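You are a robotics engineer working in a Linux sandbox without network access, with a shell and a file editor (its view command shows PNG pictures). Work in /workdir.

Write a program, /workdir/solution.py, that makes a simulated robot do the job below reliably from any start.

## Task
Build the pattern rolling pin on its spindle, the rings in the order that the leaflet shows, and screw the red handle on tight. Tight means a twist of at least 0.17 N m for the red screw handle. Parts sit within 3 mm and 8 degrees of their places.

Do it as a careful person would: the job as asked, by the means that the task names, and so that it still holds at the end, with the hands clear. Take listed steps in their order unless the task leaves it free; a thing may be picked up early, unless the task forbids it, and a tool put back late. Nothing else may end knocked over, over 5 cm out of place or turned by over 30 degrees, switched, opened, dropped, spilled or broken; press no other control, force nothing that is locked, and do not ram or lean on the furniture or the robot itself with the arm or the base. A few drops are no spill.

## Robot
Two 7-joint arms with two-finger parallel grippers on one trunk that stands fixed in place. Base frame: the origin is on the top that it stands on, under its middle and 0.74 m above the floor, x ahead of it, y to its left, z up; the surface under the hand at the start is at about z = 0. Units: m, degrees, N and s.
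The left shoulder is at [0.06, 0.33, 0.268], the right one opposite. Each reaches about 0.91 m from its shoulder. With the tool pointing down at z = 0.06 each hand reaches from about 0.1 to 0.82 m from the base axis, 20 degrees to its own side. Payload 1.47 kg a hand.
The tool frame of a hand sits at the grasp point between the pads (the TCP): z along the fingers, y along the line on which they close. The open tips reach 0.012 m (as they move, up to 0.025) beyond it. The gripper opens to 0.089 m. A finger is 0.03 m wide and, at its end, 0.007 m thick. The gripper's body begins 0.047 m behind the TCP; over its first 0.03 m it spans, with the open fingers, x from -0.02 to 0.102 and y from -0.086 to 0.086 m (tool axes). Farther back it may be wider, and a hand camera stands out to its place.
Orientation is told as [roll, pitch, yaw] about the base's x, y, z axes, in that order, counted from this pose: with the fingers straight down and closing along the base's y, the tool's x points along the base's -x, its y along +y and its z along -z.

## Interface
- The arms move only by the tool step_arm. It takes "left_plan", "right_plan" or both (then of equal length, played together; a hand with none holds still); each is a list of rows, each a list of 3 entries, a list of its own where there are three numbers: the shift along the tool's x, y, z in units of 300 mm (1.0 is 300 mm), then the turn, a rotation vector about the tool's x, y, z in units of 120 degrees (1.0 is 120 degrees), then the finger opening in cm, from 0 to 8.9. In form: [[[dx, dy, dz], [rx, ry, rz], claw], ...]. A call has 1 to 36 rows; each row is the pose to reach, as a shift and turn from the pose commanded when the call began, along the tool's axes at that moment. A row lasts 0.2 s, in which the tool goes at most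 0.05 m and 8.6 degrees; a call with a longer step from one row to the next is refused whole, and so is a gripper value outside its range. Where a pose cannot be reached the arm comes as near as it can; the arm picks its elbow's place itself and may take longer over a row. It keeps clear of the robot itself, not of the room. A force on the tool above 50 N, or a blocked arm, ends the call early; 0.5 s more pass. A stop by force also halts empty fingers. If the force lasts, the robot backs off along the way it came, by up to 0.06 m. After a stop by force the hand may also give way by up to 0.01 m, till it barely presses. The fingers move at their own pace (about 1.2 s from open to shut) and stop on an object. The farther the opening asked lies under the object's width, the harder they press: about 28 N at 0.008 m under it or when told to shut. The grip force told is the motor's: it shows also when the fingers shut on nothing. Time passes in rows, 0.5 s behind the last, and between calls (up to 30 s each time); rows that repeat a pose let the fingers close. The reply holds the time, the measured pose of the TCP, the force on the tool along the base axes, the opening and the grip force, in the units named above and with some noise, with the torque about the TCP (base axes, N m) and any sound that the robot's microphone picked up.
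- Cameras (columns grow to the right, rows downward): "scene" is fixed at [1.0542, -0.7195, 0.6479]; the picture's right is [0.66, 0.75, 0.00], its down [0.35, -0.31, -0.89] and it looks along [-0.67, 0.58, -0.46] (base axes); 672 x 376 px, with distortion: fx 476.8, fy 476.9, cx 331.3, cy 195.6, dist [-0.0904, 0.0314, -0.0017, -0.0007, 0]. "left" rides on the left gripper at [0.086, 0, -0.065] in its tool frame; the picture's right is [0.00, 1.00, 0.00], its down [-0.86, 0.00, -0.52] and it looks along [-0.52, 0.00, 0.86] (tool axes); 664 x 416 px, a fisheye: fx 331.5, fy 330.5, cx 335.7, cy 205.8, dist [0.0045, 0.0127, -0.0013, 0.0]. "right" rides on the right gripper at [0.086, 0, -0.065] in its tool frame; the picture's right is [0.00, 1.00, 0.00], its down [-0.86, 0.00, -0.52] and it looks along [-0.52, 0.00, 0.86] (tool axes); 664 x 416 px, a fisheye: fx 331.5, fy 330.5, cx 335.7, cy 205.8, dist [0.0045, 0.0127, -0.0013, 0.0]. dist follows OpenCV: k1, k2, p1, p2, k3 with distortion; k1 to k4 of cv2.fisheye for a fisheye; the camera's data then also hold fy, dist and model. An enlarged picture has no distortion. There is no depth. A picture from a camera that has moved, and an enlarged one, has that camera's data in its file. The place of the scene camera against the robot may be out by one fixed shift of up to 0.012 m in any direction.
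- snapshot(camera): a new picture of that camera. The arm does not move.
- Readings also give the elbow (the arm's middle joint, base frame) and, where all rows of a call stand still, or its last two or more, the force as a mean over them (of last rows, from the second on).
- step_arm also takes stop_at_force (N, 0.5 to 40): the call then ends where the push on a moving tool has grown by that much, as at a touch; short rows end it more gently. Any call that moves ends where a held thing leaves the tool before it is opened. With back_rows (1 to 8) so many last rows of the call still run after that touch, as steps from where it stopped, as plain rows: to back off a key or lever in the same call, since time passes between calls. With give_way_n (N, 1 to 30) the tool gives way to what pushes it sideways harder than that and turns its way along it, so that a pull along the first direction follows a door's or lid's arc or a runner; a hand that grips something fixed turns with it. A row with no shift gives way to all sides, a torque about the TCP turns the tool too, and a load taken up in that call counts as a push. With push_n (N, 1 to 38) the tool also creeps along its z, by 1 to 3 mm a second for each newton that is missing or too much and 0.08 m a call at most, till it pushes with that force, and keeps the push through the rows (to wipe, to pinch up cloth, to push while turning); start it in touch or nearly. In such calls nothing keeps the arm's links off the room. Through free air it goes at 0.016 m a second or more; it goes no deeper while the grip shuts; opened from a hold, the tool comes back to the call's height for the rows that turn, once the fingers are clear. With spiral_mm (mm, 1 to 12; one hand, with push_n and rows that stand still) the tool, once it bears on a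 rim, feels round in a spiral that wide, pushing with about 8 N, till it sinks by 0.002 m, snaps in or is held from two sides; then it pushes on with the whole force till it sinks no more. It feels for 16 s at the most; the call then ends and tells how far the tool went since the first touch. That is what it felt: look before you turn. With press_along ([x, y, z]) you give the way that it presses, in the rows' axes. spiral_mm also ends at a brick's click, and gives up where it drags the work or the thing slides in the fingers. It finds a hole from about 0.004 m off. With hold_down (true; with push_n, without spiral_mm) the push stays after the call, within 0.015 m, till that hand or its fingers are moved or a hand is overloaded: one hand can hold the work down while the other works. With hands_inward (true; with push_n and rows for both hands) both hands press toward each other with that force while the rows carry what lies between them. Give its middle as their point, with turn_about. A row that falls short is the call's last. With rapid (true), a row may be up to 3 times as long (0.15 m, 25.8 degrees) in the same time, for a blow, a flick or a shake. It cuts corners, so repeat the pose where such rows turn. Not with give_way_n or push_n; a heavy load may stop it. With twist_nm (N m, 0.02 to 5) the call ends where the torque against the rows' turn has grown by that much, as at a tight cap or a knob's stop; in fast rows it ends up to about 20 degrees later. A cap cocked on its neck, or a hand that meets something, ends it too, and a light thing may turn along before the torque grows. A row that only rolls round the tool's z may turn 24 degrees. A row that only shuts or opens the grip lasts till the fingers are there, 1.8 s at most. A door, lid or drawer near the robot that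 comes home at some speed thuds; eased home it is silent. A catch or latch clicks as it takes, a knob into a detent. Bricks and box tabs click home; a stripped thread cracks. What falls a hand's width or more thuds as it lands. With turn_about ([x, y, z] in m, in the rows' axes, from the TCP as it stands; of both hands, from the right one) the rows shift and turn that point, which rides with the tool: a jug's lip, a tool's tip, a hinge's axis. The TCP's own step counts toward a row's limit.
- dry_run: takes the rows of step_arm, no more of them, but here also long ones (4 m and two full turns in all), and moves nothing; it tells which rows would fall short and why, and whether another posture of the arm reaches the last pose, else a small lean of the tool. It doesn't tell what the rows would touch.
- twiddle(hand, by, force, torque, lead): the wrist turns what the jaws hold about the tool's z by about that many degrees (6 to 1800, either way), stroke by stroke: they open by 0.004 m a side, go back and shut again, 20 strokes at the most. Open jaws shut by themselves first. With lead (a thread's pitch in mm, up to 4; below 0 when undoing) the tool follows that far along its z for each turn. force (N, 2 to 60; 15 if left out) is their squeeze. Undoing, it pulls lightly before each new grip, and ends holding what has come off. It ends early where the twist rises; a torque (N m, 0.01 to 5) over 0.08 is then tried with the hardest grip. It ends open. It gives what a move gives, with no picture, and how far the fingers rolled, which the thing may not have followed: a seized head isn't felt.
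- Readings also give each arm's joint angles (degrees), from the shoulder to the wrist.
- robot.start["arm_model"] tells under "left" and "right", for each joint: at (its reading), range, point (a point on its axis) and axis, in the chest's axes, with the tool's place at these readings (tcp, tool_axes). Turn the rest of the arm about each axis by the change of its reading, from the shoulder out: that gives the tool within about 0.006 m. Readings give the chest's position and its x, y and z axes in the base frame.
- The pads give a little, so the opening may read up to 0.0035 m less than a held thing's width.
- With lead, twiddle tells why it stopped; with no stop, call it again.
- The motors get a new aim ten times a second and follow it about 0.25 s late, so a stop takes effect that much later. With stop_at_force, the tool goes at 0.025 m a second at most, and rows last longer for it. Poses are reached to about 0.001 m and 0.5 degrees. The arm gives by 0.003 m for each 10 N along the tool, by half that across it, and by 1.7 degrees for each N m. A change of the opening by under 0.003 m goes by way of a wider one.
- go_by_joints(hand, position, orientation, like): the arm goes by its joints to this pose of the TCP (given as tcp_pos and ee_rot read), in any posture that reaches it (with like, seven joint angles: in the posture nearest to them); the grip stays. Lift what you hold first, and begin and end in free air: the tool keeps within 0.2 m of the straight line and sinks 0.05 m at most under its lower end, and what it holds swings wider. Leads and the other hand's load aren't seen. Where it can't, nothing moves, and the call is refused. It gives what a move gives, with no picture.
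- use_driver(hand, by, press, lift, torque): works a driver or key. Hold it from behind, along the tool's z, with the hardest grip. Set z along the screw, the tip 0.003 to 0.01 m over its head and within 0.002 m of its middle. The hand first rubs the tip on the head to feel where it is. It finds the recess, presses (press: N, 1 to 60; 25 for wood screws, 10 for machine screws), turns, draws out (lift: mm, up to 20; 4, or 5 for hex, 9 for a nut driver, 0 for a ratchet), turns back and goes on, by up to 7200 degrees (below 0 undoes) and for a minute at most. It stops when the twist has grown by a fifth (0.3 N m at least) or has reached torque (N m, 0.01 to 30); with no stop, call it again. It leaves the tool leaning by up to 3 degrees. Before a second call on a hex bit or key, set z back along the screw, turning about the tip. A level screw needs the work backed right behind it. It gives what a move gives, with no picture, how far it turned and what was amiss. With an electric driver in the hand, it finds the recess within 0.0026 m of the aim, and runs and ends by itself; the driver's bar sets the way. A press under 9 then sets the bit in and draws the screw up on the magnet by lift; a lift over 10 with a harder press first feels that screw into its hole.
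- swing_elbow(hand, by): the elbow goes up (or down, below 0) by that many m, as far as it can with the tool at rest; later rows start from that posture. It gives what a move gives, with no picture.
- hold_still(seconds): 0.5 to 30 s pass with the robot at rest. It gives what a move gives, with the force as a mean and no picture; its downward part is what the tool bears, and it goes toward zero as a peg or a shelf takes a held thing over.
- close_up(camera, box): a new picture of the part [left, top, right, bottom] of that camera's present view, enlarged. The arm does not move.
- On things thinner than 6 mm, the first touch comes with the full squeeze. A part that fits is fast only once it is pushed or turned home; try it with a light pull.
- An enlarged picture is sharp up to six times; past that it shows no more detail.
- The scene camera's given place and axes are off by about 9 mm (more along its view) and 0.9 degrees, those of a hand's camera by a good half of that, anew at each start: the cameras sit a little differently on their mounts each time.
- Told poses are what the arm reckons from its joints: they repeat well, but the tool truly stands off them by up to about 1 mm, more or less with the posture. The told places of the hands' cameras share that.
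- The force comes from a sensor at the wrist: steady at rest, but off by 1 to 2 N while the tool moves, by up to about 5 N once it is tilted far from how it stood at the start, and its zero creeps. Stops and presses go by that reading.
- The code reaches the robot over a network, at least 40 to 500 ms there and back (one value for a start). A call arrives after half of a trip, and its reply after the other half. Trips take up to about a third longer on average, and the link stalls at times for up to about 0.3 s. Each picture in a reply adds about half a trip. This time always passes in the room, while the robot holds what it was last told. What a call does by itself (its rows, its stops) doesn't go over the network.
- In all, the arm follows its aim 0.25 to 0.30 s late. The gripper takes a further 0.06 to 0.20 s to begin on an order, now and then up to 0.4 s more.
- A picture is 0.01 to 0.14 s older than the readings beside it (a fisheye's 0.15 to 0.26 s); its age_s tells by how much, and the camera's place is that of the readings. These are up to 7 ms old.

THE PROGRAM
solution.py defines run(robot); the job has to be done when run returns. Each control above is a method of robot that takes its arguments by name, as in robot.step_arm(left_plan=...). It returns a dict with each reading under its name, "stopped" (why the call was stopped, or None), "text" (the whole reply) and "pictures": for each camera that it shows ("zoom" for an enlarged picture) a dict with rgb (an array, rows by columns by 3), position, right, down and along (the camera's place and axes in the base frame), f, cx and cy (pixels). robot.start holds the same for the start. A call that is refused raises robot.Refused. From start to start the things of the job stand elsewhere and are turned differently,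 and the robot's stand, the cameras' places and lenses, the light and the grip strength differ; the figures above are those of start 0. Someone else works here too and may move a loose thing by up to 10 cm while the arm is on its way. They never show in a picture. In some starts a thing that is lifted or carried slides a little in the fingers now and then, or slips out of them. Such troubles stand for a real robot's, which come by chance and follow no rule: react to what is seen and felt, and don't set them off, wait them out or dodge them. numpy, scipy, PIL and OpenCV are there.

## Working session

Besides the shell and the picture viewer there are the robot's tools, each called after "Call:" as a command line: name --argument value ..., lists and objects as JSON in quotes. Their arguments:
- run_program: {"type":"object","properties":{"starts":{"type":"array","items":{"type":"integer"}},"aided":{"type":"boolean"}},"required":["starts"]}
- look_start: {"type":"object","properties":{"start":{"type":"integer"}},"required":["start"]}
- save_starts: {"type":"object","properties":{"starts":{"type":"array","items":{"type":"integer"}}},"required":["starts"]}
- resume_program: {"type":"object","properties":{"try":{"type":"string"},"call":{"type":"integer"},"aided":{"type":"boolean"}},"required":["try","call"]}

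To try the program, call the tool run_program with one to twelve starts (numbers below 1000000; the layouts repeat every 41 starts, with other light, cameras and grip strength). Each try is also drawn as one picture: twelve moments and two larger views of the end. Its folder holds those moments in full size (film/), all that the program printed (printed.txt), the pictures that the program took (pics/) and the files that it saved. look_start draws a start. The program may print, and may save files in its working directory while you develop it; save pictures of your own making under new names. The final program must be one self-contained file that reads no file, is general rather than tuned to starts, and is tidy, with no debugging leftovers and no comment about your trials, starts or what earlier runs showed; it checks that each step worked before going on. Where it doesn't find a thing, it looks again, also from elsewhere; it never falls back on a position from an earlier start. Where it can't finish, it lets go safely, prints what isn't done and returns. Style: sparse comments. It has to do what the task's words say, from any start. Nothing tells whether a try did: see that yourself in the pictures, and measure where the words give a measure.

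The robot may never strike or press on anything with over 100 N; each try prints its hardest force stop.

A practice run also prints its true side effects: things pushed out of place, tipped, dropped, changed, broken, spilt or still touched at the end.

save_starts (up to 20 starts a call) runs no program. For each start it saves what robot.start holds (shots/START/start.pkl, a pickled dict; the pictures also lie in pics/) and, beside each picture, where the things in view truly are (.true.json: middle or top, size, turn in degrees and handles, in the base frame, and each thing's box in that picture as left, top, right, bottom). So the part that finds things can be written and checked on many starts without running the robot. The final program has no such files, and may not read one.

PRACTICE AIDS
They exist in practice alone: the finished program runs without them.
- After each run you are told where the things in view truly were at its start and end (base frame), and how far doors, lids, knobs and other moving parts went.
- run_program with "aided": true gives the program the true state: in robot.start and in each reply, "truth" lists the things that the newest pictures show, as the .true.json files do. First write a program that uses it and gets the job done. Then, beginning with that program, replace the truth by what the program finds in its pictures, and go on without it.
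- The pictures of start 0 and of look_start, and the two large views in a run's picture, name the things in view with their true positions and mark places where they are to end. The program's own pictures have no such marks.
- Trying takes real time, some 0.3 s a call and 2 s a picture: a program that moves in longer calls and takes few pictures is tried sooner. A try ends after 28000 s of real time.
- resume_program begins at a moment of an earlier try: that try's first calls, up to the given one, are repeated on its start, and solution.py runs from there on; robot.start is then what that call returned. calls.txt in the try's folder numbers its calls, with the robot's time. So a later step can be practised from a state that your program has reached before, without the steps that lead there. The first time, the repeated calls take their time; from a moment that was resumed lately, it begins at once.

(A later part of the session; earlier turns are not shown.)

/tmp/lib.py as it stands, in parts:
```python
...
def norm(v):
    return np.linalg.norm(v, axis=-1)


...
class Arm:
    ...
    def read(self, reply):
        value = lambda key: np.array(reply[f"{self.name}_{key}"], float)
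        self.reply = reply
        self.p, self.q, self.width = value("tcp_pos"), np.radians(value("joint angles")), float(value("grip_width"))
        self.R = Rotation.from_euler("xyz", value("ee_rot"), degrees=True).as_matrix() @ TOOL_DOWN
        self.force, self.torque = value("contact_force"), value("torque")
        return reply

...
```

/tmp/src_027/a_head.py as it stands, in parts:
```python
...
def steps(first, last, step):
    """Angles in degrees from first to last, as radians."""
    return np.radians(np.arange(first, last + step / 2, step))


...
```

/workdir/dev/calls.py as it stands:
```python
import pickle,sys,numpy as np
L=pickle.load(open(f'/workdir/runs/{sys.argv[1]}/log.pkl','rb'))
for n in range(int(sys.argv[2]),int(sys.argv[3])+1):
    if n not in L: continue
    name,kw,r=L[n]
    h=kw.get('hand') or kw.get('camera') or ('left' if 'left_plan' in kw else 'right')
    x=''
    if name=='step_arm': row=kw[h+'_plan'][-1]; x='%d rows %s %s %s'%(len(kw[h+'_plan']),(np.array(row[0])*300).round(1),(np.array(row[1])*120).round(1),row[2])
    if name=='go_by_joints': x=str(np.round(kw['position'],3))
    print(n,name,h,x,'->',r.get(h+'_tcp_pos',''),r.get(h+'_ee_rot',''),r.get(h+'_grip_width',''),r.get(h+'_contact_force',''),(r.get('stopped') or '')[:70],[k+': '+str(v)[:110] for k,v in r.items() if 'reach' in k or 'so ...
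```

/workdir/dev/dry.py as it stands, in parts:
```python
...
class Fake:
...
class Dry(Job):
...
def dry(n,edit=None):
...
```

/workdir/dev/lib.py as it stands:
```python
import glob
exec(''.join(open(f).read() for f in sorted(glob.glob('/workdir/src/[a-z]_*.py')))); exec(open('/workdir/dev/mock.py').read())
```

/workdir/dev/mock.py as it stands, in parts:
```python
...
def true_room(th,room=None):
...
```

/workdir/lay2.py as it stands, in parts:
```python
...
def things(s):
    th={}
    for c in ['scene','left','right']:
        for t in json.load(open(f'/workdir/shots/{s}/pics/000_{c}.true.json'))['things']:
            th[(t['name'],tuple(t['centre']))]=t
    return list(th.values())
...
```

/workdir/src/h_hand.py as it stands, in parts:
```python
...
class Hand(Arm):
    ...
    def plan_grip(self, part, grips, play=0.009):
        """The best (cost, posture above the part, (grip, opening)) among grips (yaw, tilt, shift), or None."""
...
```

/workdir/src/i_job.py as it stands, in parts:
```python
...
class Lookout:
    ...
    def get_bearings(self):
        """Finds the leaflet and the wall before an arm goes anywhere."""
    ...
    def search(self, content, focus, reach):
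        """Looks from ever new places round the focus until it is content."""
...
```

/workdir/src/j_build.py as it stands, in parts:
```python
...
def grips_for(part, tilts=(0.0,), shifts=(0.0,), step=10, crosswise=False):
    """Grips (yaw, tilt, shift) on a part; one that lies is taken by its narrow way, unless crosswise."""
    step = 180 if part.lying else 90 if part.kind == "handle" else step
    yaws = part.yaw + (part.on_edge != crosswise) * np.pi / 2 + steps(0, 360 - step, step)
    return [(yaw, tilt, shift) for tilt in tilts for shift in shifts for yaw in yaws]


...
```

View /workdir/pics/m.png

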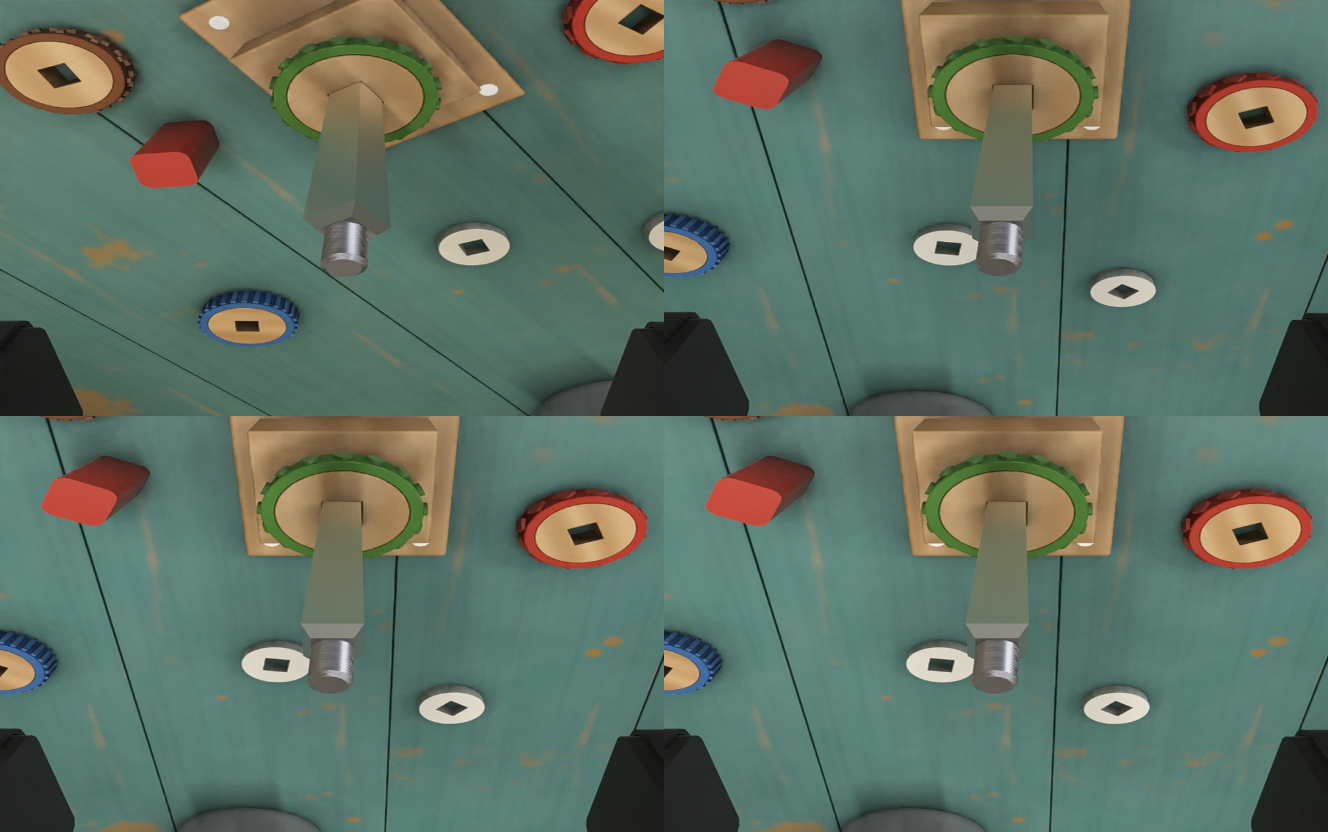

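Call:
run_program --starts '[71981,244083,621097]'

```text
start 71981: the program ran to its end; ended at 1016 s after 756 calls; force stops 0; side effects: none; picture: runs/036_start71981/film.png
truly, at the start (base frame, m): green leaf ring middle [0.539, -0.207, 0.009], turned -96.0 degrees; white spacer middle [0.305, -0.27, 0.005], turned 150.0 degrees; yellow dot ring middle [0.351, 0.141, 0.009], turned -158.0 degrees; white spacer middle [0.754, -0.103, 0.005], turned 111.0 degrees; red diamond ring middle [0.703, 0.035, 0.009], turned -124.0 degrees; white spacer middle [0.176, 0.014, 0.005], turned -173.0 degrees; blue stripe ring middle [0.415, -0.158, 0.009], turned 29.0 degrees; white spacer middle [0.486, 0.065, 0.005], turned 58.0 degrees; brown cross ring middle [0.358, 0.053, 0.009], turned 90.0 degrees; wooden end disc middle [0.493, 0.162, 0.005], turned -130.0 degrees; red screw handle middle [0.592, -0.015, 0.028], turned 77.0 degrees; square spindle middle [0.5, -0.07, 0.123], turned 0.0 degrees
truly, at the end (base frame, m): green leaf ring middle [0.5, -0.07, 0.086], turned -90.0 degrees; white spacer middle [0.5, -0.07, 0.128], turned 179.0 degrees; yellow dot ring middle [0.5, -0.071, 0.114], turned 180.0 degrees; red diamond ring middle [0.5, -0.07, 0.142], turned -91.0 degrees; white spacer middle [0.5, -0.07, 0.1], turned 180.0 degrees; blue stripe ring middle [0.5, -0.07, 0.169], turned 2.0 degrees; brown cross ring middle [0.5, -0.07, 0.197], turned 90.0 degrees; wooden end disc middle [0.493, 0.162, 0.005], turned -130.0 degrees; red screw handle middle [0.592, -0.015, 0.028], turned 77.0 degrees; square spindle middle [0.5, -0.07, 0.123], turned 0.0 degrees
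The leaflet's order: green, spacer, yellow, spacer, red, spacer, blue, spacer, brown, disc, handle
The disc part: it is no longer where it was.
The disc part: it is no longer where it was.
The disc part: it is no longer where it was.
The disc part: it is no longer where it was.
The disc part: it is no longer where it was.
Looking round: the right arm cannot get there.
Looking round: the right arm cannot get there.
Looking round: the right arm cannot get there.
The disc part: it is no longer where it was.
Looking round: the right arm cannot get there.
Looking round: the right arm cannot get there.
Looking round: the right arm cannot get there.
The disc part: the right arm cannot get there.
The disc part: the right arm cannot get there.
The disc part: the fingers did not get it.
The disc part: it is no longer where it was.
The disc part: it is no longer where it was.
The disc part: the fingers did not get it.
The disc part: there is no room for the fingers.
The disc part: it is no longer where it was.
Not done: the disc part could not be fitted. Not fitted: disc, handle.

start 244083: the program ran to its end; ended at 498 s after 300 calls; force stops 0; side effects: none; picture: runs/036_start244083/film.png
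truly, at the start (base frame, m): green leaf ring middle [0.425, 0.079, 0.009], turned -100.0 degrees; white spacer middle [0.391, 0.347, 0.005], turned -55.0 degrees; yellow dot ring middle [0.407, 0.229, 0.009], turned -167.0 degrees; white spacer middle [0.011, 0.09, 0.005], turned 26.0 degrees; red diamond ring middle [0.109, 0.184, 0.009], turned 74.0 degrees; white spacer middle [0.284, 0.32, 0.005], turned 30.0 degrees; blue stripe ring middle [0.284, 0.405, 0.009], turned -133.0 degrees; white spacer middle [0.239, 0.043, 0.005], turned 103.0 degrees; brown cross ring middle [0.224, -0.107, 0.009], turned -133.0 degrees; wooden end disc middle [0.103, 0.097, 0.005], turned 116.0 degrees; red screw handle middle [0.45, 0.0, 0.028], turned -57.0 degrees; pin leaflet middle [0.605, -0.053, 0.133], turned -83.0 degrees; square spindle middle [0.23, 0.2, 0.123], turned -90.0 degrees
truly, at the end (base frame, m): green leaf ring middle [0.23, 0.2, 0.086], turned -91.0 degrees; white spacer middle [0.23, 0.2, 0.156], turned -90.0 degrees; yellow dot ring middle [0.23, 0.2, 0.114], turned -179.0 degrees; white spacer middle [0.011, 0.09, 0.005], turned 26.0 degrees; red diamond ring middle [0.23, 0.2, 0.142], turned 87.0 degrees; white spacer middle [0.23, 0.2, 0.128], turned 0.0 degrees; blue stripe ring middle [0.23, 0.2, 0.17], turned -90.0 degrees; white spacer middle [0.23, 0.2, 0.1], turned 89.0 degrees; brown cross ring middle [0.224, -0.107, 0.009], turned -133.0 degrees; wooden end disc middle [0.103, 0.097, 0.005], turned 116.0 degrees; red screw handle middle [0.45, 0.0, 0.028], turned -57.0 degrees; square spindle middle [0.23, 0.2, 0.123], turned -90.0 degrees
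The leaflet's order: green, spacer, yellow, spacer, red, spacer, blue, spacer, brown, disc, handle
The yellow part: the fingers did not get it.
The spacer part: there is no free way for the right arm.
The spacer part: there is no free way for the right arm.
The spacer part: there is no free way for the right arm.
The spacer part: there is no free way for the right arm.
The spacer part: there is no free way for the right arm.
The spacer part: there is no free way for the right arm.
The spacer part: there is no free way for the right arm.
The spacer part: there is no free way for the right arm.
The spacer part: there is no free way for the right arm.
The spacer part: there is no free way for the right arm.
The spacer part: there is no free way for the right arm.
The spacer part: there is no free way for the right arm.
The spacer part: there is no free way for the right arm.
The spacer part: there is no free way for the right arm.
Not done: the spacer part could not be fitted. Not fitted: brown, spacer, disc, handle.
Standing clear: there is no free way for the right arm.
Standing clear: there is no free way for the right arm.
Standing clear: there is no free way for the right arm.

start 621097: the program ran to its end; ended at 539 s after 258 calls; force stops 0; side effects: none; picture: runs/036_start621097/film.png
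truly, at the start (base frame, m): green leaf ring middle [0.268, -0.052, 0.009], turned -77.0 degrees; white spacer middle [0.245, 0.128, 0.005], turned -29.0 degrees; yellow dot ring middle [0.439, -0.209, 0.009], turned -111.0 degrees; white spacer middle [0.373, 0.025, 0.005], turned -117.0 degrees; red diamond ring middle [0.666, -0.067, 0.009], turned 12.0 degrees; white spacer middle [0.383, 0.135, 0.005], turned 22.0 degrees; blue stripe ring middle [0.512, 0.1, 0.009], turned -92.0 degrees; white spacer middle [0.608, 0.132, 0.005], turned -33.0 degrees; brown cross ring middle [0.22, -0.171, 0.009], turned -107.0 degrees; wooden end disc middle [0.52, -0.24, 0.005], turned 103.0 degrees; red screw handle middle [0.552, -0.114, 0.028], turned -3.0 degrees; square spindle middle [0.4, -0.07, 0.123], turned 0.0 degrees; pin leaflet middle [0.516, 0.317, 0.133], turned -9.0 degrees
truly, at the end (base frame, m): green leaf ring middle [0.4, -0.07, 0.086], turned -90.0 degrees; white spacer middle [0.4, -0.07, 0.1], turned -90.0 degrees; yellow dot ring middle [0.4, -0.071, 0.114], turned -88.0 degrees; white spacer middle [0.4, -0.071, 0.156], turned -91.0 degrees; red diamond ring middle [0.4, -0.07, 0.142], turned 0.0 degrees; white spacer middle [0.401, -0.07, 0.128], turned 0.0 degrees; blue stripe ring middle [0.4, -0.071, 0.17], turned -91.0 degrees; white spacer middle [0.4, -0.07, 0.184], turned -1.0 degrees; brown cross ring middle [0.4, -0.07, 0.198], turned -91.0 degrees; wooden end disc middle [0.4, -0.07, 0.212], turned 89.0 degrees; red screw handle middle [0.4, -0.07, 0.244], turned -28.0 degrees; pin leaflet middle [0.516, 0.317, 0.133], turned -9.0 degrees
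The leaflet's order: green, spacer, yellow, spacer, red, spacer, blue, spacer, brown, disc, handle
The rolling pin is built and its handle is tight.
```

```bash
cd /workdir; head -8 runs/036_start71981/dev.txt | cut -c1-200; grep -n "stack brown" runs/036_start71981/dev.txt; awk '/stack brown/{f=1} f' runs/036_start71981/dev.txt | cut -c1-150 | head -45
```

```text
#0 0s bearings [0.6596 0.2031 0.17  ] (array([0.0045, 1.    , 0.    ]), np.float64(0.47530695530154576)) right [ 0.503  -0.0811]
#5 10s park left [ -54.  -23.   41.  100.   -1.  120. -139.]
#19 14s observe right [ 0.5  -0.1   0.46] seen 11 known 11 worst 0.0  fix [0. 0. 0. 0. 0. 0.]
#22 23s observe right [ 0.45 -0.07  0.31] seen 9 known 11 worst 0.0  fix [ 1.9  1.  -1.4  0.2  5.7  1.7]
#27 32s observe right [ 0.52 -0.11  0.31] seen 10 known 11 worst 0.0  fix [ 3.8  3.4 -3.   4.5  2.8  4.2]
#31 38s observe right [ 0.53 -0.03  0.31] seen 9 known 11 worst 0.0  fix [ 4.2  3.8 -3.2  5.   1.7  5.5]
#32 38s spindle [ 0.5001 -0.0695] 0.2 right (array([-0.0042,  1.    ,  0.    ]), np.float64(0.47282811864070634))
#35 44s order ['green', 'spacer', 'yellow', 'spacer', 'red', 'spacer', 'blue', 'spacer', 'brown', 'disc', 'handle']
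62:#229 365s stack brown ('0.1885', '')
#229 365s stack brown ('0.1885', '')
#232 372s observe right [0.34 0.   0.46] seen 1 known 2 worst 0.0  fix [ 2.6  3.5 -5.8  3.6  4.1  8.2]
#235 376s observe right [ 0.42 -0.2   0.46] seen 0 known 2 worst 0.0  fix [ 2.6  3.5 -5.8  3.6  4.1  8.2]
#238 382s observe right [ 0.5  -0.    0.46] seen 1 known 2 worst 0.0  fix [ 2.6  3.5 -5.8  3.6  4.1  8.2]
#242 387s observe right [ 0.66 -0.2   0.46] seen 1 known 2 worst 0.0  fix [ 2.6  3.5 -5.8  3.6  4.1  8.2]
#246 394s observe right [ 0.1  -0.    0.46] seen 1 known 2 worst 0.0  fix [ 2.6  3.5 -5.8  3.6  4.1  8.2]
#250 401s observe right [ 0.66 -0.4   0.46] seen 0 known 2 worst 0.0  fix [ 2.6  3.5 -5.8  3.6  4.1  8.2]
#253 406s park right [  0. -25. -45.  70.  -0. 120.  50.]
#263 416s observe left [0.58 0.3  0.46] seen 0 known 2 worst 0.0  fix [0. 0. 0. 0. 0. 0.]
#266 422s park right [ 56. -24. -44.  70.   2. 120.  47.]
#270 428s observe left [ 0.1  -0.2   0.46] seen 0 known 2 worst 0.0  fix [0. 0. 0. 0. 0. 0.]
#275 437s observe left [0.26 0.2  0.46] seen 1 known 2 worst 0.0  fix [0. 0. 0. 0. 0. 0.]
#278 444s park left [ -55.  -23.   44.   70.   -3.  120. -106.]
#281 448s observe right [ 0.42 -0.1   0.46] seen 1 known 2 worst 0.0  fix [ 2.6  3.5 -5.8  3.6  4.1  8.2]
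#283 454s park left [ -57.  -24.   44.  100.   -1.  120. -105.]
#286 458s observe right [0.42 0.1  0.46] seen 1 known 2 worst 0.0  fix [ 2.6  3.5 -5.8  3.6  4.1  8.2]
#289 465s observe right [ 0.58 -0.2   0.46] seen 1 known 2 worst 0.0  fix [ 2.6  3.5 -5.8  3.6  4.1  8.2]
#295 474s observe right [0.1  0.   0.46] seen 2 known 2 worst 0.0  fix [ 2.6  3.5 -5.8  3.6  4.1  8.2]
#295 474s GRASP right disc [0.2887 0.2677] cost 1.3 [353.   0.] 0.0 [  70.   40.   -2.   80.    1.   61. -105.]
#299 483s park left [  18.   -5.    1.   70.    0.  120. -105.]
#304 489s observe right [0.29 0.27 0.11] seen 1 known 2 worst 0.0  fix [ 2.6  3.5 -5.8  3.6  4.1  8.2]
#305 489s observe right [0.29 0.27 0.11] seen 1 known 2 worst 0.0  fix [ 2.6  3.5 -5.8  3.6  4.1  8.2]
#305 489s grasp TROUBLE it is no longer where it was
#305 489s GRASP right disc [0.2814 0.2824] cost 1.2 [325.   0.] 0.0 [ 70.  42.   1.  75.  -0.  62. -75.]
#309 493s observe right [0.28 0.28 0.11] seen 1 known 2 worst 0.0  fix [ 2.6  3.5 -5.8  3.6  4.1  8.2]
#310 493s observe right [0.28 0.28 0.11] seen 1 known 2 worst 0.0  fix [ 2.6  3.5 -5.8  3.6  4.1  8.2]
#310 493s grasp TROUBLE it is no longer where it was
#310 493s GRASP right disc [0.2855 0.2874] cost 1.3 [16.  0.] 0.0 [  69.   44.    1.   73.   -1.   63. -126.]
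#316 501s observe right [0.29 0.29 0.11] seen 1 known 2 worst 0.0  fix [ 2.6  3.5 -5.8  3.6  4.1  8.2]
#317 501s observe right [0.29 0.29 0.11] seen 1 known 2 worst 0.0  fix [ 2.6  3.5 -5.8  3.6  4.1  8.2]
#317 501s grasp TROUBLE it is no longer where it was
#317 501s GRASP right disc [0.2821 0.2798] cost 1.5 [327.  15.] 0.0 [ 62.  40.   4.  81.  15.  58. -90.]
#322 507s observe right [0.29 0.28 0.11] seen 0 known 2 worst 0.0  fix [ 2.6  3.5 -5.8  3.6  4.1  8.2]
#323 507s observe right [0.29 0.28 0.11] seen 0 known 1 worst 0.0  fix [ 2.6  3.5 -5.8  3.6  4.1  8.2]
#323 507s grasp TROUBLE it is no longer where it was
#327 514s park left [ -55.  -23.   44.   70.   -3.  120. -103.]
#333 520s observe right [ 0.26 -0.    0.46] seen 2 known 2 worst 0.0  fix [ 2.6  3.5 -5.8  3.6  4.1  8.2]
#333 520s GRASP right disc [0.117  0.0812] cost 1.1 [287.   0.] 0.0 [ -1.  -2.  83. 138.   3.  42. -27.]
#340 531s observe right [0.12 0.08 0.11] seen 0 known 2 worst 0.0  fix [ 2.6  3.5 -5.8  3.6  4.1  8.2]
#341 531s observe right [0.12 0.08 0.11] seen 0 known 1 worst 0.0  fix [ 2.6  3.5 -5.8  3.6  4.1  8.2]
#341 531s grasp TROUBLE it is no longer where it was
#349 538s observe right [0.18 0.1  0.46] seen 1 known 1 worst 0.0  fix [ 2.6  3.5 -5.8  3.6  4.1  8.2]
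#355 546s observe right [ 0.18 -0.1   0.46] seen 1 known 1 worst 0.0  fix [ 2.6  3.5 -5.8  3.6  4.1  8.2]
#357 553s park left [ -61.  -25.   46.  100.    0.  120. -103.]
#361 558s observe right [0.34 0.1  0.46] seen 1 known 1 worst 0.0  fix [ 2.6  3.5 -5.8  3.6  4.1  8.2]
```

```bash
cd /workdir && head -8 runs/036_start244083/dev.txt | cut -c1-200;  awk '/stack blue/{f=1} f' runs/036_start244083/dev.txt | cut -c1-190 | head -30
```

```text
#0 0s bearings [ 0.5044 -0.0564 -1.4583] (array([ 1.   , -0.001,  0.   ]), np.float64(0.7724489193245905)) right [0.2275 0.1987]
#3 6s park left [-19. -25. -45.  70.  -0. 120. 147.]
#16 9s observe right [0.34 0.   0.46] seen 10 known 10 worst 0.0  fix [0. 0. 0. 0. 0. 0.]
#22 24s park left [132. -25.   3.  70.   3. 120. 144.]
#26 28s observe right [0.18 0.2  0.31] seen 9 known 10 worst 0.0  fix [ 0.   4.5 -5.2 -2.3 -0.6 -6. ]
#32 36s observe right [0.26 0.16 0.31] seen 8 known 11 worst 0.0  fix [ 1.6  2.3 -6.2 -3.1  0.1 -6.8]
#37 44s park left [ 18. -25.   1.  70.   2.  90. 143.]
#40 48s observe right [0.25 0.24 0.31] seen 9 known 11 worst 0.0  fix [ 1.1  1.6 -6.5 -4.5  0.6 -6.5]
#273 418s stack blue ('0.1610', '')
#273 418s GRASP right spacer [0.0101 0.0899] cost 5.6 [114.  30.] 0.0 [161.  77. -89. 102.  53. 103. 123.]
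#277 425s park left [132. -25.   3.  70.   3. 120. 116.]
#293 453s observe right [0.01 0.09 0.09] seen 2 known 4 worst 0.0  fix [ 0.9  1.2 -7.3 -5.2 -0.1 -2.8]
#297 462s set_down TROUBLE there is no free way for the right arm
#297 462s set_down TROUBLE there is no free way for the right arm
#297 462s set_down TROUBLE there is no free way for the right arm
#297 462s set_down TROUBLE there is no free way for the right arm
#297 462s set_down TROUBLE there is no free way for the right arm
#297 462s set_down TROUBLE there is no free way for the right arm
#297 462s set_down TROUBLE there is no free way for the right arm
#297 462s set_down TROUBLE there is no free way for the right arm
#297 462s set_down TROUBLE there is no free way for the right arm
#297 462s set_down TROUBLE there is no free way for the right arm
#297 462s set_down TROUBLE there is no free way for the right arm
#297 462s set_down TROUBLE there is no free way for the right arm
#297 462s set_down TROUBLE there is no free way for the right arm
#297 462s set_down TROUBLE there is no free way for the right arm
#297 462s set_down TROUBLE there is no free way for the right arm
#297 462s set_down TROUBLE there is no free way for the right arm
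#297 462s set_down TROUBLE there is no free way for the right arm
#298 495s    step_arm {'stopped': "stopped in row 4 (right hand): the force on the tool changed by as much as was asked; the commanded pose now lies on the row's line, as far along as the to
#300 498s cpu 77
```

```bash
cd /workdir && cat lay2.py | head -30; ls shots | wc -l; cat > /tmp/a.py <<'E'
exec(open('dev/lib.py').read())
import re
for f in sorted(glob.glob('runs/03[0-6]*/dev.txt')):
    n=int(f.split('start')[1].split('/')[0])
    l=open(f).readline(); m=re.search(r'bearings \[(.*?)\]',l); est=np.array(m[1].split(),float)
    try: th=things(n%41)
    except Exception as e: print(n,'?');continue
    r=true_room(th)
    if r.leaflet is None: print(n,'no truth');continue
    d=est-r.leaflet
    if norm(d[:2])>.015 or abs(d[2])>.04: print(n,n%41,est,r.leaflet,d.round(3))
E
python3 /tmp/a.py
```

```text
import json,pickle,numpy as np,cv2
def things(s):
    th={}
    for c in ['scene','left','right']:
        for t in json.load(open(f'/workdir/shots/{s}/pics/000_{c}.true.json'))['things']:
            th[(t['name'],tuple(t['centre']))]=t
    return list(th.values())
if __name__=='__main__':
  for s in range(40):
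    th=things(s)
    d=pickle.load(open(f'shots/{s}/start.pkl','rb'))
    o=[t for t in th if 'spindle' not in t['name'] and 'leaflet' not in t['name']]
    L=np.array(d['arm_model']['left']['point'][0][:2]);R=np.array(d['arm_model']['right']['point'][0][:2])
    out=[]
    for t in o:
        p=np.array(t['centre'][:2]); dl=np.linalg.norm(p-L); dr=np.linalg.norm(p-R); d0=np.linalg.norm(p)
        if min(dl,dr)>0.68 or min(dl,dr)<0.2 or d0<0.16: out.append('%s%s L%.2f R%.2f'%(t['name'][:9],p,dl,dr))
    print(s,L,R,d['chest position'][2],d['left_tcp_pos'],d['right_tcp_pos'],d['left_ee_rot'][2],d['right_ee_rot'][2],out)
40
101 no truth
205 0 [ 0.5947  0.1533 -0.0567] [ 0.6003  0.1697 -0.0698] [-0.006 -0.016  0.013]
527 no truth
1197 8 [ 0.5804  0.2098 -0.0733] [ 0.6026  0.2356 -0.0349] [-0.022 -0.026 -0.038]
1306 no truth
1316 no truth
1368 no truth
1509 no truth
1611 no truth
2070 20 [ 0.5222  0.076  -1.805 ] [ 0.5303  0.0664 -1.7628] [-0.008  0.01  -0.042]
2174 no truth
2260 5 [0.5751 0.2142 0.045 ] [0.5754 0.2396 0.0349] [-0.    -0.025  0.01 ]
2302 no truth
2344 no truth
2432 no truth
2476 no truth
2522 no truth
4111 no truth
4155 no truth
4245 no truth
4457 29 [ 0.496   0.204  -0.1533] [ 0.5009  0.2217 -0.1571] [-0.005 -0.018  0.004]
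4501 32 [0.6098 0.2    0.1417] [0.6194 0.2144 0.1396] [-0.01  -0.014  0.002]
4546 36 [ 0.5507  0.2151 -0.1167] [ 0.5452  0.2352 -0.1222] [ 0.005 -0.02   0.005]
621097 29 [ 0.4969  0.2062 -0.17  ] [ 0.5009  0.2217 -0.1571] [-0.004 -0.015 -0.013]
71981 26 [0.6596 0.2031 0.17  ] [0.6781 0.242  0.1047] [-0.018 -0.039  0.065]
```

```bash
cd /workdir && python3 dev/calls.py 036_start244083 274 300 | cut -c1-170; grep -n "REFUSED\|like off" runs/036_start71981/dev.txt | cut -c1-260 | head -12; cat dev/dry.py | head -70
```

```text
274 go_by_joints left [0.079 0.26  0.683] -> [0.08, 0.26, 0.6826] [20.2, -16.9, -146.4] 0.072 [-0.2, 0.6, 0.0]  
275 go_by_joints left [0.009 0.176 0.667] -> [0.009, 0.1745, 0.667] [16.1, -12.5, -173.5] 0.072 [-0.3, 0.2, -0.2]  
276 go_by_joints left [-0.13   0.17   0.634] -> [-0.1305, 0.1704, 0.6342] [13.1, -6.9, 157.9] 0.072 [-0.2, 0.3, 0.0]  
277 step_arm left 1 rows [0. 0. 0.] [0. 0. 0.] 7.2 -> [-0.13, 0.1699, 0.6342] [13.1, -7.0, 158.0] 0.072 [-0.1, 0.5, -0.3]  
278 go_by_joints right [0.326 0.096 0.578] -> [0.326, 0.0954, 0.5791] [-22.1, 18.1, -147.4] 0.072 [0.2, -0.3, -0.1]  
279 go_by_joints right [ 0.261 -0.121  0.812] -> [0.2609, -0.1231, 0.8124] [-53.9, 19.9, 175.9] 0.072 [0.6, -0.1, -1.4]  
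280 go_by_joints right [ 0.132 -0.159  0.875] -> [0.1326, -0.1581, 0.8747] [-63.4, 29.9, -173.9] 0.072 [0.3, 0.6, -0.6]  
281 go_by_joints right [ 0.034 -0.257  0.914] -> [0.0334, -0.2573, 0.9133] [-75.9, 38.6, -167.0] 0.072 [1.0, 0.8, -1.1]  
282 go_by_joints right [-0.061 -0.214  0.88 ] -> [-0.0609, -0.2139, 0.8791] [-61.6, 41.4, -140.4] 0.072 [-0.1, -0.4, -1.0]  
283 go_by_joints right [-0.166 -0.219  0.831] -> [-0.1661, -0.2187, 0.8308] [-45.8, 41.4, -112.6] 0.072 [0.4, 0.3, -0.5]  
284 go_by_joints right [-0.26  -0.274  0.77 ] -> [-0.2605, -0.2746, 0.7702] [-31.0, 38.9, -86.0] 0.072 [0.3, 0.2, -0.6]  
285 go_by_joints right [-0.349 -0.265  0.666] -> [-0.3484, -0.2657, 0.6667] [-32.2, -0.6, -86.3] 0.072 [0.3, 0.0, -0.7]  
286 go_by_joints right [-0.393 -0.167  0.465] -> [-0.3927, -0.1672, 0.4654] [-19.3, -13.5, -66.8] 0.072 [0.0, -0.1, -0.5]  
287 go_by_joints right [-0.368 -0.18   0.216] -> [-0.3668, -0.18, 0.2165] [-4.5, -30.5, -47.9] 0.072 [-0.1, 0.3, -0.7]  
288 go_by_joints right [-0.256  0.039  0.148] -> [-0.2566, 0.0381, 0.1488] [27.0, -12.9, -116.8] 0.072 [0.1, 0.2, -0.6]  
289 go_by_joints right [-0.113  0.178  0.198] -> [-0.1136, 0.177, 0.1981] [18.7, 30.9, -163.6] 0.072 [-0.3, 0.7, -1.0]  
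290 go_by_joints right [0.009 0.092 0.09 ] -> [0.0089, 0.0916, 0.0901] [0.2, 29.9, 114.6] 0.072 [0.2, -0.1, -0.6]  
291 step_arm right 1 rows [0. 0. 0.] [0. 0. 0.] 7.2 -> [0.0089, 0.0915, 0.0902] [0.2, 29.8, 114.6] 0.072 [0.1, -0.2, -0.7]  
292 step_arm right 1 rows [0. 0. 0.] [0. 0. 0.] 6.0 -> [0.0089, 0.0915, 0.0901] [0.2, 29.8, 114.6] 0.06 [0.1, 0.0, -0.8]  
293 snapshot right  ->      
294 step_arm right 1 rows [-0.4 -0.7 -0.2] [ 0. -0. -0.] 5.4 -> [0.0093, 0.0925, 0.0902] [0.2, 29.8, 114.6] 0.0545 [0.1, -0.1, -0.4]  
295 step_arm right 6 rows [-30.   0.  52.] [0. 0. 0.] 5.4 -> [0.0094, 0.0924, 0.0305] [0.2, 29.8, 114.6] 0.0545 [0.0, 0.3, -0.3]  
296 step_arm right 2 rows [0. 0. 0.] [0. 0. 0.] 2.4 -> [0.0099, 0.0923, 0.0304] [0.2, 29.8, 114.5] 0.036 [0.0, -0.1, -0.4]  
297 step_arm right 3 rows [ 30.   0. -52.] [0. 0. 0.] 2.4 -> [0.0101, 0.0919, 0.0902] [0.1, 29.8, 114.5] 0.036 [0.1, 0.2, -0.6]  
298 step_arm right 5 rows [-44.7  -0.   78.5] [0. 0. 0.] 2.4 -> [0.0099, 0.0919, 0.0303] [0.1, 29.9, 114.5] 0.036 [0.1, -0.5, 0.3] stopped in row 4 (right hand): the forc
299 step_arm right 2 rows [0. 0. 0.] [0. 0. 0.] 5.4 -> [0.0099, 0.0919, 0.0303] [0.1, 29.9, 114.5] 0.0535 [0.0, -0.2, -0.4]  
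300 step_arm right 3 rows [ 30.   0. -52.] [0. 0. 0.] 5.4 -> [0.0095, 0.0919, 0.0905] [0.1, 29.8, 114.5] 0.0535 [0.4, -0.2, -0.4]  
107:#361 558s REFUSED go_by_joints it found no way there; nothing moved [81. 17. -8. 59. -0. 90. -3.]
108:#362 564s REFUSED go_by_joints it found no way there; nothing moved [81. 17. -8. 59. -0. 90. -3.]
109:#362 564s REFUSED go_by_joints it found no way there; nothing moved [ 81.  12. -12.  65.  -0.  88.  -3.]
110:#362 564s REFUSED go_by_joints it found no way there; nothing moved [ 88.  -0.   1.  61.  -9.  84. -17.]
111:#362 564s REFUSED go_by_joints it found no way there; nothing moved [ 84.   4.  -8.  66.  -4.  85. -10.]
112:#362 564s REFUSED go_by_joints it found no way there; nothing moved [ 82.   6. -12.  69.  -2.  86.  -7.]
113:#363 566s REFUSED go_by_joints it found no way there; nothing moved [84. 34.  4. 35. -2. 97. -3.]
114:#363 566s REFUSED go_by_joints it found no way there; nothing moved [ 83.  20.  -5.  38. -12.  97.  -2.]
115:#364 567s REFUSED go_by_joints it found no way there; nothing moved [ 83.  20.  -5.  38. -12.  97.  -2.]
116:#364 567s REFUSED go_by_joints it found no way there; nothing moved [84. 34.  4. 35. -2. 97. -3.]
117:#364 567s REFUSED go_by_joints it found no way there; nothing moved [84. 23. -3. 37. -9. 97. -2.]
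118:#364 567s REFUSED go_by_joints it found no way there; nothing moved [ 83.  18.  -6.  38. -13.  97.  -1.]
"""kinematic dry run of the planner with true places; usage: dry.py starts..."""
exec(open('/workdir/dev/lib.py').read())
import io,contextlib,traceback
class Fake:
    class Refused(Exception): pass
    def __init__(s,n):
        s.start=Mock(n).start; s.calls=0
        s.kin={h:Kinematics(s.start['arm_model'][h],s.start['chest position']) for h in('left','right')}
        s.q={h:np.radians(s.start[h+'_joint angles']) for h in s.kin}; s.w={h:WIDE for h in s.kin}; s.obj={h:0 for h in s.kin}
    def reply(s):
        r={'stopped':None}; s.calls+=1
        for h in s.kin:
            p,R=s.kin[h].pose(s.q[h])
            r.update({h+'_tcp_pos':p,h+'_ee_rot':Rotation.from_matrix(R@TOOL_DOWN).as_euler('xyz',degrees=True),h+'_joint angles':np.degrees(s.q[h]),h+'_grip_width':s.w[h],h+'_torque':np.zeros(3)})
        return r
    def go_by_joints(s,hand,position,orientation,like): s.q[hand]=np.radians(like); return s.reply()
    def step_arm(s,**kw):
        for h in s.kin:
            rows=kw.get(h+'_plan')
            if rows:
                p,R=s.kin[h].pose(s.q[h])
                for d,r,w in rows:
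                    q=s.kin[h].follow(s.q[h],p+R@np.array(d)*.3,R@Rotation.from_rotvec(np.array(r)*120,degrees=True).as_matrix())
                    if q is None:
                        Q=s.kin[h].solve(p+R@np.array(d)*.3,R@Rotation.from_rotvec(np.array(r)*120,degrees=True).as_matrix())
                        if abs(s.q[h][1])>.2 or not len(Q): break
                        q=Q[norm(Q-s.q[h]).argmin()]
                    s.q[h]=q; s.w[h]=max(w/100,s.obj[h])
        return s.reply()
class Dry(Job):
    def observe(s,hand): return None,list(s.room.parts)
    def check_hold(s): pass
    def find_hole(s,part):
        try: return Job.find_hole(s,part)
        except (AttributeError,KeyError): return part
    def shut(s,hand,part):
        s.robot.obj[hand.name]=2*part.radius; Job.shut(hand,part); s.robot.obj[hand.name]=2*part.radius
    def let_go(s,hand):
        s.robot.obj[hand.name]=0
        if hand.hold and norm(hand.p[:2]-s.room.spindle.xy)<.03: s.on=hand.hold.kind
        Job.let_go(s,hand)
    def look_at_stack(s,kind,seat):
        on,s.on=getattr(s,'on',None),None
        class V:
            onto=staticmethod(lambda *a:0)
        return (Part(kind,s.room.spindle.xy,floor=seat) if on==kind else None),V
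    def screw(s):
        s.let_go(s.builder); s.withdraw(s.builder); return True
    def grasp(s,hand,part,plan):
        g=plan[2][0]
        if hand is not s.builder or g[1] or g[2] or plan[0]>3: print(f'  {hand.name[0]} {part.kind} {part.xy.round(2)} c{plan[0]:.1f} t{np.degrees(g[1]):.0f} s{g[2]} q {np.degrees(plan[1]).round()}')
        return Job.grasp(s,hand,part,plan)
def dry(n,edit=None):
    j=Dry(Fake(n)); t=time.process_time()
    j.get_bearings(); leaflet=j.room.leaflet; true_room(things(n),j.room); j.survey.add=lambda *a:0
    sp=j.room.spindle; nrm=j.room.wall[0]; rel=(GROUND-at(sp.xy,0))@turn('z',sp.yaw)
    j.table=(rel[...,1]<.55)&(rel[...,1]>-.25)&(abs(rel[...,0])<.5)
    if edit: edit(j)
    j.focus=sp.xy
    over=[(0,[(at(sp.xy,z),tool_axes(yaw)) for z in (0.33,0.26,0.19)],None) for yaw in steps(0,270,90)]
    if not j.builder.choose(over,skip=(sp,j.builder.other)): j.builder=j.builder.other
    print(n,j.builder.name,sp.xy,flush=True)
    try:
        order='green spacer yellow spacer red spacer blue spacer brown disc handle'.split()
        if not edit: j.make_room(order)
        for k in order[:-1]*(not edit): j.fit(k)
        j.fasten()
    except Stuck as e: print('  STUCK',e)
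    except Exception: traceback.print_exc(file=sys.stdout)
    print('  calls',j.robot.calls,'cpu %.0f'%(time.process_time()-t),flush=True)
```

```bash
cd /workdir && grep -h "GRASP" runs/03[0-6]*/dev.txt | awk '{for(i=1;i<=NF;i++) if($i=="cost") c=$(i+1); if(c>3.5) print}' | cut -c1-140 | head -40; echo; grep "GRASP" runs/030_start420/dev.txt runs/032_start2101/dev.txt | grep "\[0.0" | cut -c1-170; cat > /tmp/a.py <<'E'
exec(open('dev/dry.py').read().split("if __name__")[0].split("for n in map")[0].split("\nfor ")[0])
n=10
j=Dry(Fake(n)); j.get_bearings(); true_room(things(n),j.room)
print(j.room.shoulders)
sp=j.room.spindle; sp.level=.1785
j.room.parts=[p for p in j.room.parts if p.kind in('disc','brown','handle') or norm(p.xy-[.011,.09])<.02]
part=[p for p in j.room.parts if p.kind=='spacer'][0]
stages = [(grips_for(part, steps(0, 30, 15)), 0.009), (grips_for(part, np.radians([-20, -10, 40, 50])), 0.009),(grips_for(part, steps(-30, 50, 10), (-0.007, 0, 0.007), 5), 0.005)]
for nb in (1,0):
  if not nb: j.room.parts=[p for p in j.room.parts if p.kind!='disc']
  for xy in ([.011,.09],[.0101,.0899]):
    part.xy=np.array(xy)
    for i,(g,play) in enumerate(stages):
        for h in j.hands:
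            pl=h.plan_grip(part,g,play)
            print(nb,xy,i,h.name,pl and ('%.1f'%pl[0],np.degrees(pl[2][0][:2]).round(),pl[2][0][2],np.degrees(pl[1]).round()))
E
python3 /tmp/a.py
```

```text
#106 186s GRASP right spacer [ 0.1333 -0.1633] cost 4.0 [21.  0.] 0.0 [138. -26. -56. 158. 147. -42.  90.]
#40 53s GRASP right brown [0.116  0.2348] cost 3.7 [288.  50.] 0.0 [  77.   19.    4.  127.  120.   23. -141.]
#121 165s GRASP right red [ 0.1086 -0.1707] cost 3.7 [207.   0.] 0.0 [131. -22. -45. 160. 155. -39. -99.]
#35 31s GRASP right spacer [ 0.0913 -0.0088] cost 5.7 [349.  30.] 0.0 [  66.   -8.    2.  153.   41.   49. -132.]
#132 177s GRASP right red [ 0.0468 -0.1692] cost 4.4 [221.   0.] 0.0 [151. -23. -43. 161. 155. -39. -90.]
#115 192s GRASP right red [ 0.1094 -0.173 ] cost 3.7 [207.   0.] 0.0 [133. -24. -46. 161. 152. -40. -96.]
#147 244s GRASP right spacer [0.0894 0.023 ] cost 5.2 [34. 30.] 0.0 [  51.    9.   24.  131.   17.   64. -150.]
#181 320s GRASP left spacer [0.8245 0.1014] cost 4.0 [191.  30.] 0.0 [ 29.  62. -17.  57.  -2.  37.  36.]
#227 355s GRASP right disc [ 0.832  -0.0138] cost 4.6 [209.  30.] 0.0 [20. 73.  4. 36.  0. 41. -9.]
#129 213s GRASP right spacer [ 0.2099 -0.2751] cost 3.7 [326.   0.] 0.0 [ 82. -27. -46. 162. 151. -41.  96.]
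#179 296s GRASP right spacer [ 0.1047 -0.1581] cost 4.3 [302.   0.] 0.0 [  12.  -22.   50.  158. -153.  -40.   96.]
#171 242s GRASP right spacer [ 0.1701 -0.2421] cost 4.2 [167.   0.] 0.0 [ 88. -27. -35. 165. 156. -40. -93.]
#79 104s GRASP right yellow [ 0.1739 -0.2507] cost 4.3 [169.   0.] 0.0 [ 83. -26. -34. 165. 157. -39. -99.]
#183 296s GRASP right spacer [ 0.1461 -0.1784] cost 3.6 [107.   0.] 0.0 [123. -23. -49. 159. 152. -40.  -9.]
#273 418s GRASP right spacer [0.0101 0.0899] cost 5.6 [114.  30.] 0.0 [161.  77. -89. 102.  53. 103. 123.]

runs/030_start420/dev.txt:#181 287s GRASP right spacer [0.0114 0.0902] cost 3.0 [56. 30.] 0.0 [  68.   23.   22.  113.    8.   71. -150.]
runs/030_start420/dev.txt:#196 316s GRASP right spacer [0.04 0.18] cost 1.2 [390.   0.] 0.0 [  73.   20.   20.  118.  -10.   44. -111.]
runs/032_start2101/dev.txt:#162 234s GRASP right spacer [0.0112 0.0919] cost 2.6 [57. 30.] 0.0 [  68.   24.   23.  112.    8.   71. -150.]
[array([0.06  , 0.33  , 0.2679]), array([ 0.06  , -0.33  ,  0.2679])]
1 [0.011, 0.09] 0 left ('5.8', array([56., 30.]), 0.0, array([ 111.,  -25.,  -44.,  167., -150.,  -16.,   96.]))
1 [0.011, 0.09] 0 right ('3.8', array([106.,  30.]), 0.0, array([  49.,   43.,   60.,  104.,  -33.,   88., -162.]))
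1 [0.011, 0.09] 1 left ('4.2', array([266., -20.]), 0.0, array([121., -19.,  -4., 161., 154., -21.,  45.]))
1 [0.011, 0.09] 1 right ('1.9', array([256., -20.]), 0.0, array([ 67.,  19.,  29., 119.,  -2.,  64.,  21.]))
1 [0.011, 0.09] 2 left ('4.2', array([266., -20.]), 0, array([121., -19.,  -4., 161., 154., -21.,  45.]))
1 [0.011, 0.09] 2 right ('1.8', array([261., -20.]), 0, array([ 67.,  19.,  30., 118.,  -5.,  65.,  18.]))
1 [0.0101, 0.0899] 0 left ('5.8', array([56., 30.]), 0.0, array([ 111.,  -25.,  -43.,  167., -150.,  -16.,   96.]))
1 [0.0101, 0.0899] 0 right ('3.8', array([106.,  30.]), 0.0, array([  49.,   43.,   60.,  104.,  -33.,   88., -162.]))
1 [0.0101, 0.0899] 1 left ('4.2', array([266., -20.]), 0.0, array([121., -19.,  -4., 161., 155., -21.,  45.]))
1 [0.0101, 0.0899] 1 right ('1.9', array([266., -20.]), 0.0, array([ 58.,  21.,  39., 118., -10.,  66.,  18.]))
1 [0.0101, 0.0899] 2 left ('4.2', array([266., -20.]), 0, array([121., -19.,  -4., 161., 155., -21.,  45.]))
1 [0.0101, 0.0899] 2 right ('1.8', array([261., -20.]), 0, array([ 67.,  19.,  29., 118.,  -4.,  65.,  18.]))
0 [0.011, 0.09] 0 left ('5.8', array([56., 30.]), 0.0, array([ 111.,  -25.,  -44.,  167., -150.,  -16.,   96.]))
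0 [0.011, 0.09] 0 right ('3.8', array([106.,  30.]), 0.0, array([  49.,   43.,   60.,  104.,  -33.,   88., -162.]))
0 [0.011, 0.09] 1 left ('4.2', array([266., -20.]), 0.0, array([121., -19.,  -4., 161., 154., -21.,  45.]))
0 [0.011, 0.09] 1 right ('1.9', array([256., -20.]), 0.0, array([ 67.,  19.,  29., 119.,  -2.,  64.,  21.]))
0 [0.011, 0.09] 2 left ('4.2', array([266., -20.]), 0, array([121., -19.,  -4., 161., 154., -21.,  45.]))
0 [0.011, 0.09] 2 right ('1.8', array([261., -20.]), 0, array([ 67.,  19.,  30., 118.,  -5.,  65.,  18.]))
0 [0.0101, 0.0899] 0 left ('5.8', array([56., 30.]), 0.0, array([ 111.,  -25.,  -43.,  167., -150.,  -16.,   96.]))
0 [0.0101, 0.0899] 0 right ('3.8', array([106.,  30.]), 0.0, array([  49.,   43.,   60.,  104.,  -33.,   88., -162.]))
0 [0.0101, 0.0899] 1 left ('4.2', array([266., -20.]), 0.0, array([121., -19.,  -4., 161., 155., -21.,  45.]))
0 [0.0101, 0.0899] 1 right ('1.9', array([266., -20.]), 0.0, array([ 58.,  21.,  39., 118., -10.,  66.,  18.]))
0 [0.0101, 0.0899] 2 left ('4.2', array([266., -20.]), 0, array([121., -19.,  -4., 161., 155., -21.,  45.]))
0 [0.0101, 0.0899] 2 right ('1.8', array([261., -20.]), 0, array([ 67.,  19.,  29., 118.,  -4.,  65.,  18.]))
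```

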